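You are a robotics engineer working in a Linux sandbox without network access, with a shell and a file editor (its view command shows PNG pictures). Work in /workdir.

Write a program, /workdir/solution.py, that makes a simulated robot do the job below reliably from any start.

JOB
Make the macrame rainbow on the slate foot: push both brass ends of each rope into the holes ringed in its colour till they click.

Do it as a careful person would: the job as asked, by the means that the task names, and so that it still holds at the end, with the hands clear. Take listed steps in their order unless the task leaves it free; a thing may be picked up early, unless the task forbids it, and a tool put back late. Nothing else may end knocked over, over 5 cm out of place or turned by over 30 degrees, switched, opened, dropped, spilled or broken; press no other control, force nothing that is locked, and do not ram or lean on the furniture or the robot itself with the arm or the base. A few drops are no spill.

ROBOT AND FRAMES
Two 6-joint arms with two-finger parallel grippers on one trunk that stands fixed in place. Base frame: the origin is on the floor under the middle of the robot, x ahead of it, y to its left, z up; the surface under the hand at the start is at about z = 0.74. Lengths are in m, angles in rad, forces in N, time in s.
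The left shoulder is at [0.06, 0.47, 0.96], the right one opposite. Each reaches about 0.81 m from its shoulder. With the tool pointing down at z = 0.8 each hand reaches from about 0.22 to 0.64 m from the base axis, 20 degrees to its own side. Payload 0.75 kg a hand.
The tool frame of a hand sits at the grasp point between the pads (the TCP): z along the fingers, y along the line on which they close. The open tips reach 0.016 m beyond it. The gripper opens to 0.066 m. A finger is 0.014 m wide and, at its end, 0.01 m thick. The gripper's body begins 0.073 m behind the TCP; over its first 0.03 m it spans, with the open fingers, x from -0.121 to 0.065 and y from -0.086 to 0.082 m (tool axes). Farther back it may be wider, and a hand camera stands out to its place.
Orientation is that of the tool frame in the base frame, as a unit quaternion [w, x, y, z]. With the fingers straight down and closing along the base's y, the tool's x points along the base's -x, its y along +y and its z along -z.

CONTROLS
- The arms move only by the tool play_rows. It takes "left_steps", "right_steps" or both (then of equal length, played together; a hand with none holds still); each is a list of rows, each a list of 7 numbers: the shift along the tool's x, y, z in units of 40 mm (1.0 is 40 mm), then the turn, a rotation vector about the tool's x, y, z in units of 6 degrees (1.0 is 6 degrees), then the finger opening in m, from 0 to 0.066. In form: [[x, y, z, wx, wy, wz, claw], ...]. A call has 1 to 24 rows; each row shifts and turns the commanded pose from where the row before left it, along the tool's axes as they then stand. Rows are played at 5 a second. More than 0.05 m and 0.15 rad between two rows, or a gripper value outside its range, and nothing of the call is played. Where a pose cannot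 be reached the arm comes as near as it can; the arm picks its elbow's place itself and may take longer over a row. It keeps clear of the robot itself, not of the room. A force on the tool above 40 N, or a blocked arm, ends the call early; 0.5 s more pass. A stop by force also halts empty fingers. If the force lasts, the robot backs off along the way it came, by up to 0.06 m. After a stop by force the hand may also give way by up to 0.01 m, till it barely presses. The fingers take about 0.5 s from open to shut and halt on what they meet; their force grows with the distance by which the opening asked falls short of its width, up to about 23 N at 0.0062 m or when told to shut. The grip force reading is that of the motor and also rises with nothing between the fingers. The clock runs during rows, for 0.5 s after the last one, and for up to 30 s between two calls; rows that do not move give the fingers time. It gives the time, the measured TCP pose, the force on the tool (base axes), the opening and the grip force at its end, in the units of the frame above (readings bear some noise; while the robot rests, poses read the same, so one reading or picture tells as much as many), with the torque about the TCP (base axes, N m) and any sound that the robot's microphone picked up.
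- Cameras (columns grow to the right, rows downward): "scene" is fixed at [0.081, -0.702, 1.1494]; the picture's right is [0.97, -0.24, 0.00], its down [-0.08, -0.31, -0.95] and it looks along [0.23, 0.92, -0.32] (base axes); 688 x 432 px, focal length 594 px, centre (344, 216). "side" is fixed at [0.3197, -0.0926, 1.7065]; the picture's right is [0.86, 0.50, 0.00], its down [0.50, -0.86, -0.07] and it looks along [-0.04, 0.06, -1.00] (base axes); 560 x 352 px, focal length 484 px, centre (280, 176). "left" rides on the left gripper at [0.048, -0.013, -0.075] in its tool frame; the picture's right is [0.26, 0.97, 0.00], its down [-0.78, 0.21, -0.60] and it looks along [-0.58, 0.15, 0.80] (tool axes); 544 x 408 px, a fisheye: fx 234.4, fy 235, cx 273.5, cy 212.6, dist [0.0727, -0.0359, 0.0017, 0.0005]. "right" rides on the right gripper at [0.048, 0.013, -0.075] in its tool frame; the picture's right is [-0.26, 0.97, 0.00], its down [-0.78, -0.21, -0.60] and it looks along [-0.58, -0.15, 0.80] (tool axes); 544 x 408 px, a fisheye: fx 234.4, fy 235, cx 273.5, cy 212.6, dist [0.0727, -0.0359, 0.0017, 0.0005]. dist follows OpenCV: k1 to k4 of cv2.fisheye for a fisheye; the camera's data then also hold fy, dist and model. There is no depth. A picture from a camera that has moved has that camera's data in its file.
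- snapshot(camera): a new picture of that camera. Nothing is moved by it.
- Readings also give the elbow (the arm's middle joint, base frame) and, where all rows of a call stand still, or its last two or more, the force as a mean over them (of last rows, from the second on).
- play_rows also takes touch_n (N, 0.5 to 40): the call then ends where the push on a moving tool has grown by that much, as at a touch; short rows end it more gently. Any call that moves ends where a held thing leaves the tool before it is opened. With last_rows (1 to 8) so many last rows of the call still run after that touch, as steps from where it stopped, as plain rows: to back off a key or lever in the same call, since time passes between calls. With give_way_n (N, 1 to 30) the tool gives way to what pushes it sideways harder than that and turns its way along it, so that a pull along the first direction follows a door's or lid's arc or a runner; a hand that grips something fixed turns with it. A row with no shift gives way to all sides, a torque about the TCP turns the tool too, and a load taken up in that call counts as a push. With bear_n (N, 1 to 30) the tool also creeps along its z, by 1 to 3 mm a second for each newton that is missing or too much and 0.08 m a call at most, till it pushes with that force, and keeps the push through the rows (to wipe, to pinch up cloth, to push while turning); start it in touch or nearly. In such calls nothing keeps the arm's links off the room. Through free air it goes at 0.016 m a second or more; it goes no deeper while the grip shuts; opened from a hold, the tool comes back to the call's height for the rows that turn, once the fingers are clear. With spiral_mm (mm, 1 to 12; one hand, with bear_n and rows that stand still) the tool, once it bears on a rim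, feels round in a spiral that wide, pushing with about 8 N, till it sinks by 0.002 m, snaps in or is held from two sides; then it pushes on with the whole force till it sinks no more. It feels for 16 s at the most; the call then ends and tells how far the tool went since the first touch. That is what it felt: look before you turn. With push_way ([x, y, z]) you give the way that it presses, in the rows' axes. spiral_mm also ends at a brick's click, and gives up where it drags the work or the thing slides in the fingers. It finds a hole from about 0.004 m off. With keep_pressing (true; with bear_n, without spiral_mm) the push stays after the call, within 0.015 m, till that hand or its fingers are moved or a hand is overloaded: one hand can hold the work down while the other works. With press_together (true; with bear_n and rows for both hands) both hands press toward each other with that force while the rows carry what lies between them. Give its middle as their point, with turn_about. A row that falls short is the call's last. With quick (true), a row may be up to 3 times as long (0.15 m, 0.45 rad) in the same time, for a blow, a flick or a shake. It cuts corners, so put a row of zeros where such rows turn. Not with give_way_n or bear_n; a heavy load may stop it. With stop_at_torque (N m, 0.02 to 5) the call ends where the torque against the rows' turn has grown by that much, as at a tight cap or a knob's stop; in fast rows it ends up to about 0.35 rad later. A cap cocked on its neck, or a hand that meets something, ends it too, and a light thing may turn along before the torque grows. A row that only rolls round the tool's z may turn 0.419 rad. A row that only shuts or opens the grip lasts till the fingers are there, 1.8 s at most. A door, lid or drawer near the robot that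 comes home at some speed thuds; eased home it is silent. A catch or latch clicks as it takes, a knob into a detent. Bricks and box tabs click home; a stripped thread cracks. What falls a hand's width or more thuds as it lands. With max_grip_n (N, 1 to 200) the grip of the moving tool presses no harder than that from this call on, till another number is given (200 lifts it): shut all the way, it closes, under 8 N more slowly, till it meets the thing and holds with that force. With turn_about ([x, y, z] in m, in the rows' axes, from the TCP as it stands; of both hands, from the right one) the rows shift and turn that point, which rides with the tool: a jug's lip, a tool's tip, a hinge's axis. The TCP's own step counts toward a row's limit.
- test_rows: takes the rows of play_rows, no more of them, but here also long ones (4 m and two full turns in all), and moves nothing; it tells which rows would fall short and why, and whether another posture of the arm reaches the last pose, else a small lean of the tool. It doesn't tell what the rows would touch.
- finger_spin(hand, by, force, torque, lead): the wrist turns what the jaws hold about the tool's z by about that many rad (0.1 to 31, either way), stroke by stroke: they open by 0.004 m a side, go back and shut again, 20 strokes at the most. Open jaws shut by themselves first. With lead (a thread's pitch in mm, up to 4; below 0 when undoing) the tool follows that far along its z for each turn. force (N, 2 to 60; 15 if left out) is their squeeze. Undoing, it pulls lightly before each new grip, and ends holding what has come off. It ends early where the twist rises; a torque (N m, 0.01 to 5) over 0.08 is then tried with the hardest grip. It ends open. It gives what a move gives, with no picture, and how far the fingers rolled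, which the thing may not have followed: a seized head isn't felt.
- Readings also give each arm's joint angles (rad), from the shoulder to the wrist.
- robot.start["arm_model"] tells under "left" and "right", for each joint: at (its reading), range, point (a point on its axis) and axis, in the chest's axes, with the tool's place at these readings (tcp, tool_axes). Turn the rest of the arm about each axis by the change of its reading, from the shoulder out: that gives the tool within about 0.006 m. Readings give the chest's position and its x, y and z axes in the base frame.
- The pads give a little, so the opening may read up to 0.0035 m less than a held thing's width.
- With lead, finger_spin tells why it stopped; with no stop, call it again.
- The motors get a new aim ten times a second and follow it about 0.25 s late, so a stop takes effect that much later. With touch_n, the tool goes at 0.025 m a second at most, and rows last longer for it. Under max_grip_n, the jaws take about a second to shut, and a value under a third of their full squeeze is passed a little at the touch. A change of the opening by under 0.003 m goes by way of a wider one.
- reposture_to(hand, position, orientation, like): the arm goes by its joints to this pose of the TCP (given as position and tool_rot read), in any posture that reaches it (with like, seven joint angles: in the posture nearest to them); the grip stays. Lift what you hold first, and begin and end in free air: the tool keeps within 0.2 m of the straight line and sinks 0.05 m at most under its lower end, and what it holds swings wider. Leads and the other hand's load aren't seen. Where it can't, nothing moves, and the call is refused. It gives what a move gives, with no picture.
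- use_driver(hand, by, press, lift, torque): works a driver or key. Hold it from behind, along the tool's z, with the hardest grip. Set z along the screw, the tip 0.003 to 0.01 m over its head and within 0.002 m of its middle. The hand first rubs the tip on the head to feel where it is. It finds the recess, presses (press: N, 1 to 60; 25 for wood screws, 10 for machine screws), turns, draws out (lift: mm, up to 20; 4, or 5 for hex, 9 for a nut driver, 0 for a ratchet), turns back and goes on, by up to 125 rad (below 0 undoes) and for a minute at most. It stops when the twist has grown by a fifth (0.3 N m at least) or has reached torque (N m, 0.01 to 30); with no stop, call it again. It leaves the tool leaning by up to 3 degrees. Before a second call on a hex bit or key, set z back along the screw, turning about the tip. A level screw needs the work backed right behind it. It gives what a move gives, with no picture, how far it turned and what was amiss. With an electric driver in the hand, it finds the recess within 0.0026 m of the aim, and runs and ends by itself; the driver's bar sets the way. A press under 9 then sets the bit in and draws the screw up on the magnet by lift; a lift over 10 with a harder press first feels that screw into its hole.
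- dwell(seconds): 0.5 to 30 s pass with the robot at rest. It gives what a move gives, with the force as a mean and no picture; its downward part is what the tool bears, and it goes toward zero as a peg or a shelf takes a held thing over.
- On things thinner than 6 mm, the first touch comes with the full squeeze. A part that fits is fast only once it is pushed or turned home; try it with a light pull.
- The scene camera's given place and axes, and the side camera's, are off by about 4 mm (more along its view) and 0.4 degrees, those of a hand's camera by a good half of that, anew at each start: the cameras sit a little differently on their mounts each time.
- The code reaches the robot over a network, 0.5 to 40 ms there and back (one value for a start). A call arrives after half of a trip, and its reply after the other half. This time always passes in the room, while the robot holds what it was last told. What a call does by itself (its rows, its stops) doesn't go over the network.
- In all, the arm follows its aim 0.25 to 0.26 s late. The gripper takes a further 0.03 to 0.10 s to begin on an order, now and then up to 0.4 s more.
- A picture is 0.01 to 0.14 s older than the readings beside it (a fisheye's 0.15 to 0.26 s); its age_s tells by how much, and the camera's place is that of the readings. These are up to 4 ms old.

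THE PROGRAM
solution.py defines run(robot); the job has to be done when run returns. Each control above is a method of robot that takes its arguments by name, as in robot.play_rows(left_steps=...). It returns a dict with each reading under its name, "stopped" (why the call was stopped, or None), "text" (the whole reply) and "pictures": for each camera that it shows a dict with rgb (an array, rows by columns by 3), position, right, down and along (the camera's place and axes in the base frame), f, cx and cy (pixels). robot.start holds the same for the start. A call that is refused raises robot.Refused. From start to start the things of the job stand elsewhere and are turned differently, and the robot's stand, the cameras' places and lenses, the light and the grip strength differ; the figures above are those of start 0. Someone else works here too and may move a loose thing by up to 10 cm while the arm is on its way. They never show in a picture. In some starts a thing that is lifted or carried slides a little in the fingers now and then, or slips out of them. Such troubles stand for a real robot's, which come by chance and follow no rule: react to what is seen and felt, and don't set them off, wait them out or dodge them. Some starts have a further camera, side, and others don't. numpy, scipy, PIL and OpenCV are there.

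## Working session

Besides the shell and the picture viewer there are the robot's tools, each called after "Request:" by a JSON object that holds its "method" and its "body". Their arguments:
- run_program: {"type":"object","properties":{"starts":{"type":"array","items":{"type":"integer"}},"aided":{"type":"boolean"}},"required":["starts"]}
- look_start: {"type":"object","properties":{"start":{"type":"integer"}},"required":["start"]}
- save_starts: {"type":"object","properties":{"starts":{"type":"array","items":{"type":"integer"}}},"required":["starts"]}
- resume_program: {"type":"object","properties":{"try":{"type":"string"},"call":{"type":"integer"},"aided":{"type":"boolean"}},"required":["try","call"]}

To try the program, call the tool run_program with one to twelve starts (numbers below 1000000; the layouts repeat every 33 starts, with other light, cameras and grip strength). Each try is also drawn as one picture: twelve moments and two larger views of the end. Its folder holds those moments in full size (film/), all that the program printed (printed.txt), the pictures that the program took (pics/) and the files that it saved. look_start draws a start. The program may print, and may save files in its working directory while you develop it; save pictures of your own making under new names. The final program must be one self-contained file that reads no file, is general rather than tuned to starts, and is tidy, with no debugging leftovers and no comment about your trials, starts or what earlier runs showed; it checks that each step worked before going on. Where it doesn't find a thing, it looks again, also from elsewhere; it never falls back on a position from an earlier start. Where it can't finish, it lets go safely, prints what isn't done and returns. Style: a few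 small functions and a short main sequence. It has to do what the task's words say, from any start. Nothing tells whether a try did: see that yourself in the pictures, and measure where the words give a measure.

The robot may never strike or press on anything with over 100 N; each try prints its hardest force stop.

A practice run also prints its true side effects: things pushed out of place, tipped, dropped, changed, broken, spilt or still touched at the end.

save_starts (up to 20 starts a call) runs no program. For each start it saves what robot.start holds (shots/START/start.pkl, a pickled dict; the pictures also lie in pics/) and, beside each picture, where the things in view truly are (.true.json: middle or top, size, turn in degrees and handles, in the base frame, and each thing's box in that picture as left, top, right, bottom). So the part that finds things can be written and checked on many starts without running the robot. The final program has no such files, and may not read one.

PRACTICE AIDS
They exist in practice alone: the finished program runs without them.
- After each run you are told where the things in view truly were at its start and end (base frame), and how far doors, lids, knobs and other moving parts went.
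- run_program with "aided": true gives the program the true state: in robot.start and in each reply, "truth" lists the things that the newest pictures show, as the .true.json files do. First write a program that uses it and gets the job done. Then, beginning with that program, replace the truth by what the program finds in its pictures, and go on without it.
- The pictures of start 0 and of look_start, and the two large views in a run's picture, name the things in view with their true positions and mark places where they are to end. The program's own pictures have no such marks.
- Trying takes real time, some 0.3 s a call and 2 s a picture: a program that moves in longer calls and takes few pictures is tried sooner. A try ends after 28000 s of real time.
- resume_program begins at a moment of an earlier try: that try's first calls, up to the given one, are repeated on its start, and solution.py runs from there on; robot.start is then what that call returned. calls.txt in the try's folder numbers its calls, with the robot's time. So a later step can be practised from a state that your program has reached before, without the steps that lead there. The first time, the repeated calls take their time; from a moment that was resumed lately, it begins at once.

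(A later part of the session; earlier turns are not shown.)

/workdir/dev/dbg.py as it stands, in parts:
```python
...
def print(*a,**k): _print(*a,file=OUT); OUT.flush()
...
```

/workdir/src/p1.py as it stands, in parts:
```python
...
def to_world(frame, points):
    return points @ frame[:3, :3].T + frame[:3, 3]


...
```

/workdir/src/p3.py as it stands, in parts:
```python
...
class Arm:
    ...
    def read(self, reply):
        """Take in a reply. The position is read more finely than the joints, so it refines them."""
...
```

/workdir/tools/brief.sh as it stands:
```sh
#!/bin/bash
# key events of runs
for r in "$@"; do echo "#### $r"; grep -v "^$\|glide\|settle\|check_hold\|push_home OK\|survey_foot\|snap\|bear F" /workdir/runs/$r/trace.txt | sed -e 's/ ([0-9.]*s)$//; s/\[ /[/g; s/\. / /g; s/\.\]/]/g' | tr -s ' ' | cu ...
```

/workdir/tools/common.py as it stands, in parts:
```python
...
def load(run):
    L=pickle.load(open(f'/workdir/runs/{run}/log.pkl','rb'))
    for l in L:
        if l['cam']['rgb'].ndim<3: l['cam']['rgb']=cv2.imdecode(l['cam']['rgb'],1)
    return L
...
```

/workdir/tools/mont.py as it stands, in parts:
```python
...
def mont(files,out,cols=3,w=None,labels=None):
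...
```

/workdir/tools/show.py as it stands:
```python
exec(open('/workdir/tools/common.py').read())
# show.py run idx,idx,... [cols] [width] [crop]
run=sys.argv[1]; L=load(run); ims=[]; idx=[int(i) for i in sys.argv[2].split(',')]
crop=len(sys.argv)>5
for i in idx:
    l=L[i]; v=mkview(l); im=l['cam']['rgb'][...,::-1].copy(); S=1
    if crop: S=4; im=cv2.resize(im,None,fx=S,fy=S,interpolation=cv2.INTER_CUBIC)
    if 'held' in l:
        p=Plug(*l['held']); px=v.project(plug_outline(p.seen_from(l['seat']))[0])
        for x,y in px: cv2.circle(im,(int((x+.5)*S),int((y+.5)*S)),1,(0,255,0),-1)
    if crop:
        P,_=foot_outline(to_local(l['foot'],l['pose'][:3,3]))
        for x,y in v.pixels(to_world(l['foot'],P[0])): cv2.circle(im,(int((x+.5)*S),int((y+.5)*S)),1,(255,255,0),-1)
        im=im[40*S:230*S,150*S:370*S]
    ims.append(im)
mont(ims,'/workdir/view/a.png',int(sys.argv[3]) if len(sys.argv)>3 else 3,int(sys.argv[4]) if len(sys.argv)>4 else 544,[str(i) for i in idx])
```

Request:
{"method": "run_program", "body": {"starts": [5], "aided": true}}

```text
start 5: the program ran to its end; ended at 106 s after 64 calls; force stops 0; side effects: none; picture: runs/026_start5/film.png
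truly, at the start (base frame, m): blue rope middle [0.395, -0.128, 0.747]; blue rope brass end middle [0.351, -0.082, 0.748], turned 24.0 degrees; blue rope brass end middle [0.388, -0.065, 0.748], turned -154.0 degrees; yellow rope middle [0.29, -0.044, 0.747]; yellow rope brass end middle [0.277, 0.042, 0.748], turned -17.0 degrees; yellow rope brass end middle [0.316, 0.034, 0.748], turned 170.0 degrees; red rope middle [0.219, -0.093, 0.747]; red rope brass end middle [0.199, 0.009, 0.748], turned 8.0 degrees; red rope brass end middle [0.238, 0.014, 0.748], turned -173.0 degrees; rainbow picture card middle [0.466, 0.168, 0.803], turned -96.0 degrees; slate rainbow foot middle [0.488, -0.136, 0.756], turned -96.0 degrees; maroon cord middle [0.616, 0.048, 0.741]; white cord middle [0.616, -0.238, 0.741]
truly, at the end (base frame, m): blue rope middle [0.395, -0.128, 0.747]; blue rope brass end middle [0.351, -0.082, 0.748], turned 24.0 degrees; blue rope brass end middle [0.388, -0.065, 0.748], turned -154.0 degrees; yellow rope middle [0.29, -0.044, 0.747]; yellow rope brass end middle [0.277, 0.042, 0.748], turned -17.0 degrees; yellow rope brass end middle [0.316, 0.034, 0.748], turned 170.0 degrees; red rope middle [0.219, -0.093, 0.747]; red rope brass end middle [0.199, 0.009, 0.748], turned 8.0 degrees; red rope brass end middle [0.238, 0.014, 0.748], turned -173.0 degrees
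[0.91, -0.08, 2.14, 1.44, -0.33, -0.31] ok
[1.09, -0.03, 2.17, 1.89, -1.07, -1.22] ok
--
[1.09, -0.03, 2.17, 1.89, -1.07, -1.22] ok
[0.91, -0.08, 2.14, 1.44, -0.33, -0.31] ok
[0.73, -0.14, 2.1, 1.0, 0.42, 0.6] ok
-- small steps
[0.77, -0.13, 2.11, 1.09, 0.27, 0.42] ok
[0.8, -0.11, 2.12, 1.18, 0.12, 0.24] ok
[0.84, -0.1, 2.12, 1.27, -0.03, 0.06] ok
[0.88, -0.09, 2.13, 1.36, -0.18, -0.12] ok
[0.91, -0.08, 2.14, 1.44, -0.33, -0.31] ok
[0.95, -0.07, 2.14, 1.53, -0.48, -0.49] ok
[0.99, -0.06, 2.15, 1.62, -0.63, -0.67] ok
[1.02, -0.05, 2.16, 1.71, -0.78, -0.85] ok
[1.06, -0.04, 2.16, 1.8, -0.92, -1.03] ok
[1.09, -0.03, 2.17, 1.89, -1.07, -1.22] ok
-- q5 only
[0.9, -0.1, 2.0, 0.0, -0.33, 0.0] ok
[0.9, -0.1, 2.0, 0.7, -0.33, 0.0] ok
[0.9, -0.1, 2.0, 1.4, -0.33, 0.0] ok
[0.9, -0.1, 2.0, 1.4, -0.33, -1.2] ok
[0.9, -0.1, 2.0, -1.0, -0.33, 1.0] ok
[0.9, -0.1, 2.0, 2.2, -0.33, -2.0] ok
[0.9, -0.1, 2.0, -2.4, -0.33, 2.2] ok
```

```bash
cd /workdir && tools/brief.sh 025_start10 | tail -n +71 | grep -v "recover\|refine" | cut -c1-140 | tail -62
```

```text
yellow rope: no loose end can be gripped
[496 709s v99] loose_ends yellow 0.77@[344 -320 748][0.2 1 -0 ] 0.64@[363 -327 748][0.1 1 -0 ]
[496 709s v99] plan_grasp cost 2.57 at [344 -320 748] (foot [-108 -269 -24]) ax [0.2 0.98 -0.01] z [0.04 0.46 -0.89] op 0.030 wrist 1 side -
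[496 709s v99] plan_drag cost 1.74 at [346 -316 748] (foot [-105 -265 -24]) ax [-0.18 -0.98 -0 ] z [-0.06 0.01 -1 ] op 0.030 wrist 1 shift [
[511 756s v99] drag_clear done
[528 771s v104] loose_ends yellow 0.64@[338 -262 749][0.1 1 -0.1] 0.63@[355 -267 749][0 1 0]
[528 771s v104] plan_grasp cost 1.97 at [338 -262 749] (foot [-115 -211 -23]) ax [0.12 0.98 -0.13] z [-0.02 0.36 -0.93] op 0.030 wrist 1 sid
[528 771s v104] plan_drag cost 2.03 at [367 108 748] (foot [-91 159 -24]) ax [0.59 0.81 -0 ] z [0.14 0.52 -0.84] op 0.023 wrist -1 shift [-0
[546 821s v104] drag_clear done
[564 839s v109] loose_ends yellow 0.66@[338 -262 748][0.1 1 -0.1] 0.65@[356 -267 748][-0 1 0]
[564 839s v109] plan_grasp cost 2.24 at [338 -262 748] (foot [-114 -211 -24]) ax [0.09 0.99 -0.07] z [-0.03 0.41 -0.91] op 0.030 wrist 1 sid
[574 861s v111] pick_up held [8.6 -0.1 15 ] ang 66 fit 0.29 w 0.0143
yellow rope: it found no way there; nothing moved
[605 903s v117] loose_ends yellow 0.81@[368 -135 749][-0.1 1 0 ] 0.79@[395 -133 748][0.6 0.8 0 ]
[605 903s v117] plan_grasp cost 2.24 at [368 -135 749] (foot [-87 -83 -23]) ax [-0.07 1 0.01] z [0.02 0.48 -0.87] op 0.030 wrist 1 side -1
[605 903s v117] plan_drag cost 1.12 at [367 -130 748] (foot [-87 -79 -24]) ax [0.11 -0.99 -0 ] z [0.05 0.01 -1 ] op 0.030 wrist 1 shift [-0.
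[620 948s v117] drag_clear done
[638 964s v122] loose_ends yellow 0.90@[393 -82 748][0.9 0.5 -0 ]
[638 964s v122] plan_grasp cost 0.97 at [393 -82 748] (foot [-62 -31 -24]) ax [0.86 0.51 -0.02] z [0.41 0.2 -0.89] op 0.030 wrist 1 side 1
[653 992s v124] pick_up held [3 -0.2 13.8] ang 62 fit 0.45 w 0.0141
yellow rope: it found no way there; nothing moved
[683 1031s v130] loose_ends blue 0.73@[311 192 748][0.6 0.8 -0.1] 0.70@[345 172 749][0.5 0.8 -0.1]
[683 1031s v130] plan_grasp cost 1.44 at [345 172 749] (foot [-113 223 -23]) ax [0.52 0.85 -0.1 ] z [0.34 0.52 -0.79] op 0.030 wrist 1 side 
[683 1031s v130] plan_drag cost 1.11 at [296 96 748] (foot [-162 146 -24]) ax [-0.98 0.19 -0 ] z [0.03 0.13 -0.99] op 0.030 wrist 1 shift [0
[699 1069s v130] drag_clear done
[715 1082s v135] loose_ends blue 0.76@[359 65 748][0.7 0.7 -0.1] 0.69@[285 96 749][0.2 1 -0.1]
[715 1082s v135] plan_grasp cost 0.05 at [359 65 748] (foot [-98 117 -24]) ax [0.67 0.74 -0.07] z [0.25 0.32 -0.91] op 0.030 wrist 1 side -1
[729 1110s v137] pick_up held [3.3 -0.2 13.6] ang 67 fit 0.56 w 0.0142
blue rope: it found no way there; nothing moved
[760 1151s v143] loose_ends blue 0.78@[329 13 749][0.6 0.8 -0 ] 0.72@[279 42 749][0.5 0.9 -0 ]
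[760 1151s v143] plan_grasp cost 0.74 at [329 13 749] (foot [-127 64 -23]) ax [0.65 0.76 -0.04] z [0.26 0.35 -0.9 ] op 0.030 wrist 1 side -1
[774 1179s v145] pick_up held [0.8 -0.2 12.4] ang 64 fit 0.62 w 0.0146
 [778 1184.9 reposture_to] {'stopped': 'stopped (right hand): the held thing left the tool; the commanded pose is now the measured one', 'st
blue rope: the arm was stopped: stopped (right hand): the held thing left the tool; the commanded pose is now the measured one
[803 1211s v151] loose_ends blue 
[803 1211s v151] plan_grasp none
[803 1211s v151] plan_drag none
blue rope: no loose end can be gripped
[820 1241s v156] loose_ends blue 
[820 1241s v156] plan_grasp none
[820 1241s v156] plan_drag none
blue rope: no loose end can be gripped
[836 1269s v161] loose_ends blue 0.82@[348 48 750][0.1 1 -0.1]
[836 1269s v161] plan_grasp cost 0.75 at [348 48 750] (foot [-109 99 -22]) ax [0.15 0.99 -0.07] z [0.15 0.39 -0.91] op 0.030 wrist 1 side -1
[847 1291s v163] pick_up held [-0.6 -0.2 12.9] ang 65 fit 0.59 w 0.0142
 [848 1294.8 play_rows] {'stopped': 'stopped in row 9 (right hand): the held thing left the tool; the commanded pose is now the measured one
blue rope: the arm fell short: stopped in row 9 (right hand): the held thing left the tool; the commanded pose is now the measured one
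[871 1318s v168] loose_ends blue 0.75@[347 47 749][0.2 1 -0 ]
[871 1318s v168] plan_grasp cost 0.29 at [347 47 749] (foot [-110 98 -23]) ax [0.18 0.98 -0.04] z [0.1 0.42 -0.9 ] op 0.030 wrist 1 side -1
[881 1338s v170] pick_up held [0.9 -0.2 12.4] ang 65 fit 0.59 w 0.0143
[892 1354s v174] carry heading 0 held [1.4 0.2 10.7] ang 68 fit 0.74
[901 1368s v175] enter_hole probe -1.0 depth 4.7 tip [ 0.4 -36 -4.7]
[906 1378s v175] press True depth 13.9
[923 1397s v178] loose_ends blue 0.55@[444 -123 798][0 0.1 -1 ]
[923 1397s v178] plan_grasp cost 1.13 at [444 -123 798] (foot [-10 -70 26]) ax [0.04 0.14 -0.99] z [-0.33 0.87 -0.36] op 0.030 wrist -1 side
blue rope: the plug is not where it was seen
[944 1429s v182] loose_ends blue 
[944 1429s v182] plan_grasp none
blue rope: no loose end can be gripped
Not done: 2 end(s) of the yellow rope are not plugged in.
Not done: 1 end(s) of the blue rope are not plugged in.
SEATED {'red': {1, -1}, 'yellow': set(), 'blue': {-1}}
```

```bash
cd /workdir && python tools/show.py 025_start10 171,172,173,174,176,177,178,179,163 3 544
```

```text
(no output)
```

View /workdir/view/a.png

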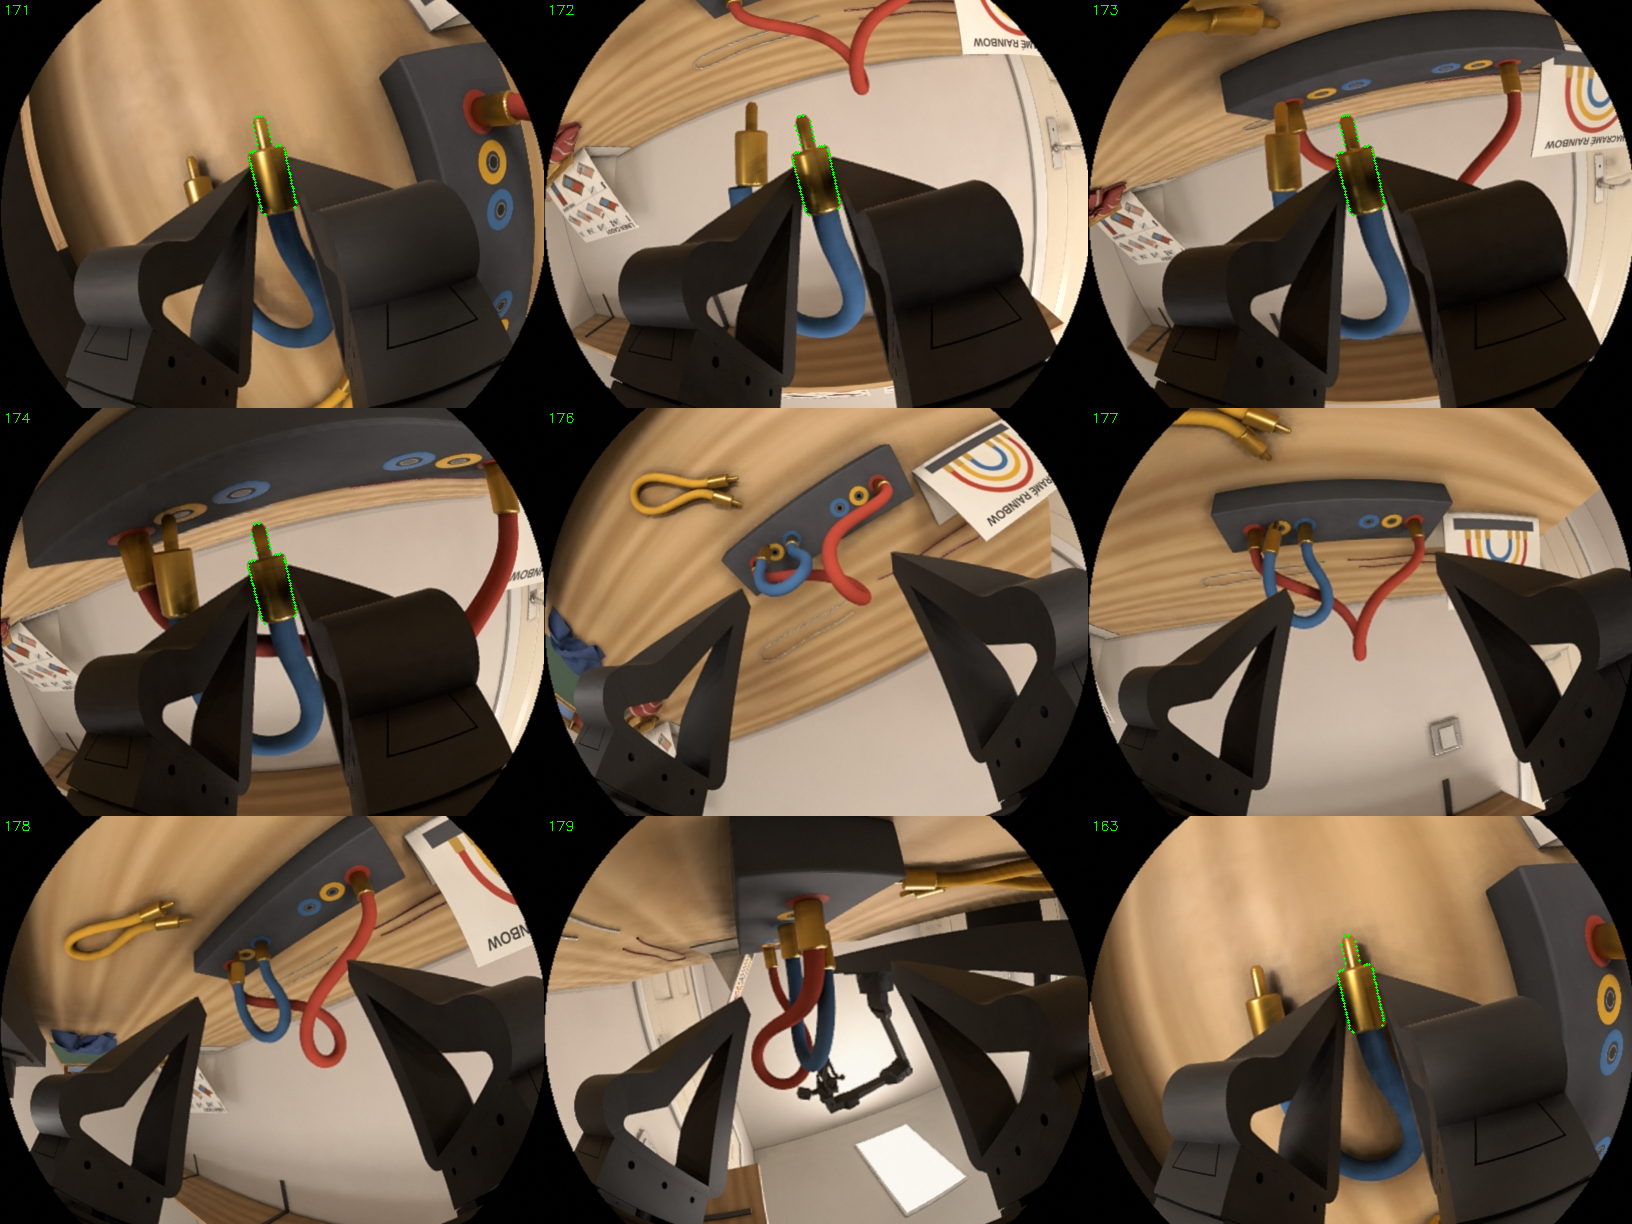

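```bash
cd /workdir && cat > tools/t16.py <<'E'
exec(open('/workdir/tools/common.py').read())
ims=[];lab=[]
for run in sys.argv[1:]:
    L=load(run)
    for k,l in enumerate(L):
        if 'held' in l and l['tool'][2,3]>0.93:
            ims.append(l['cam']['rgb'][...,::-1].copy()); lab.append('%s %d'%(run,k))
            T=l['tool']; p=to_world(T,l['held'][0])
            print(run,k,[(t['name'].split()[0],((np.array(t['centre'])-p)*1000).round(),t['tilt']) for t in l['truth'] if 'brass' in t['name'] and t['centre'][2]>0.82])
mont(ims,'/workdir/view/a.png',4,400,lab)
E
python tools/t16.py 022_start2 024_start8 024_start20 025_start10
```

```text
022_start2 9 [('red', array([ 4., -2., -8.]), 3)]
022_start2 24 [('yellow', array([ -0., -58., -70.]), 7), ('yellow', array([ 5., -1., -9.]), 1)]
022_start2 39 [('blue', array([ 5., -1., -8.]), 12), ('blue', array([ 27.,  26., -28.]), 13)]
024_start8 10 [('red', array([  15.,  -68., -157.]), 8), ('red', array([-6.,  2., -7.]), 1)]
024_start8 32 [('yellow', array([-5.,  2., -7.]), 2), ('yellow', array([ -9.,  45., -53.]), 11)]
024_start20 11 [('red', array([11., -8., -8.]), 2)]
024_start20 30 [('yellow', array([13., -8., -8.]), 1), ('yellow', array([ 10.,  33., -57.]), 11)]
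025_start10 46 [('red', array([ 2.,  0., -8.]), 8)]
025_start10 172 [('blue', array([ 10., -35., -23.]), 10), ('blue', array([ 3.,  1., -8.]), 7)]
```

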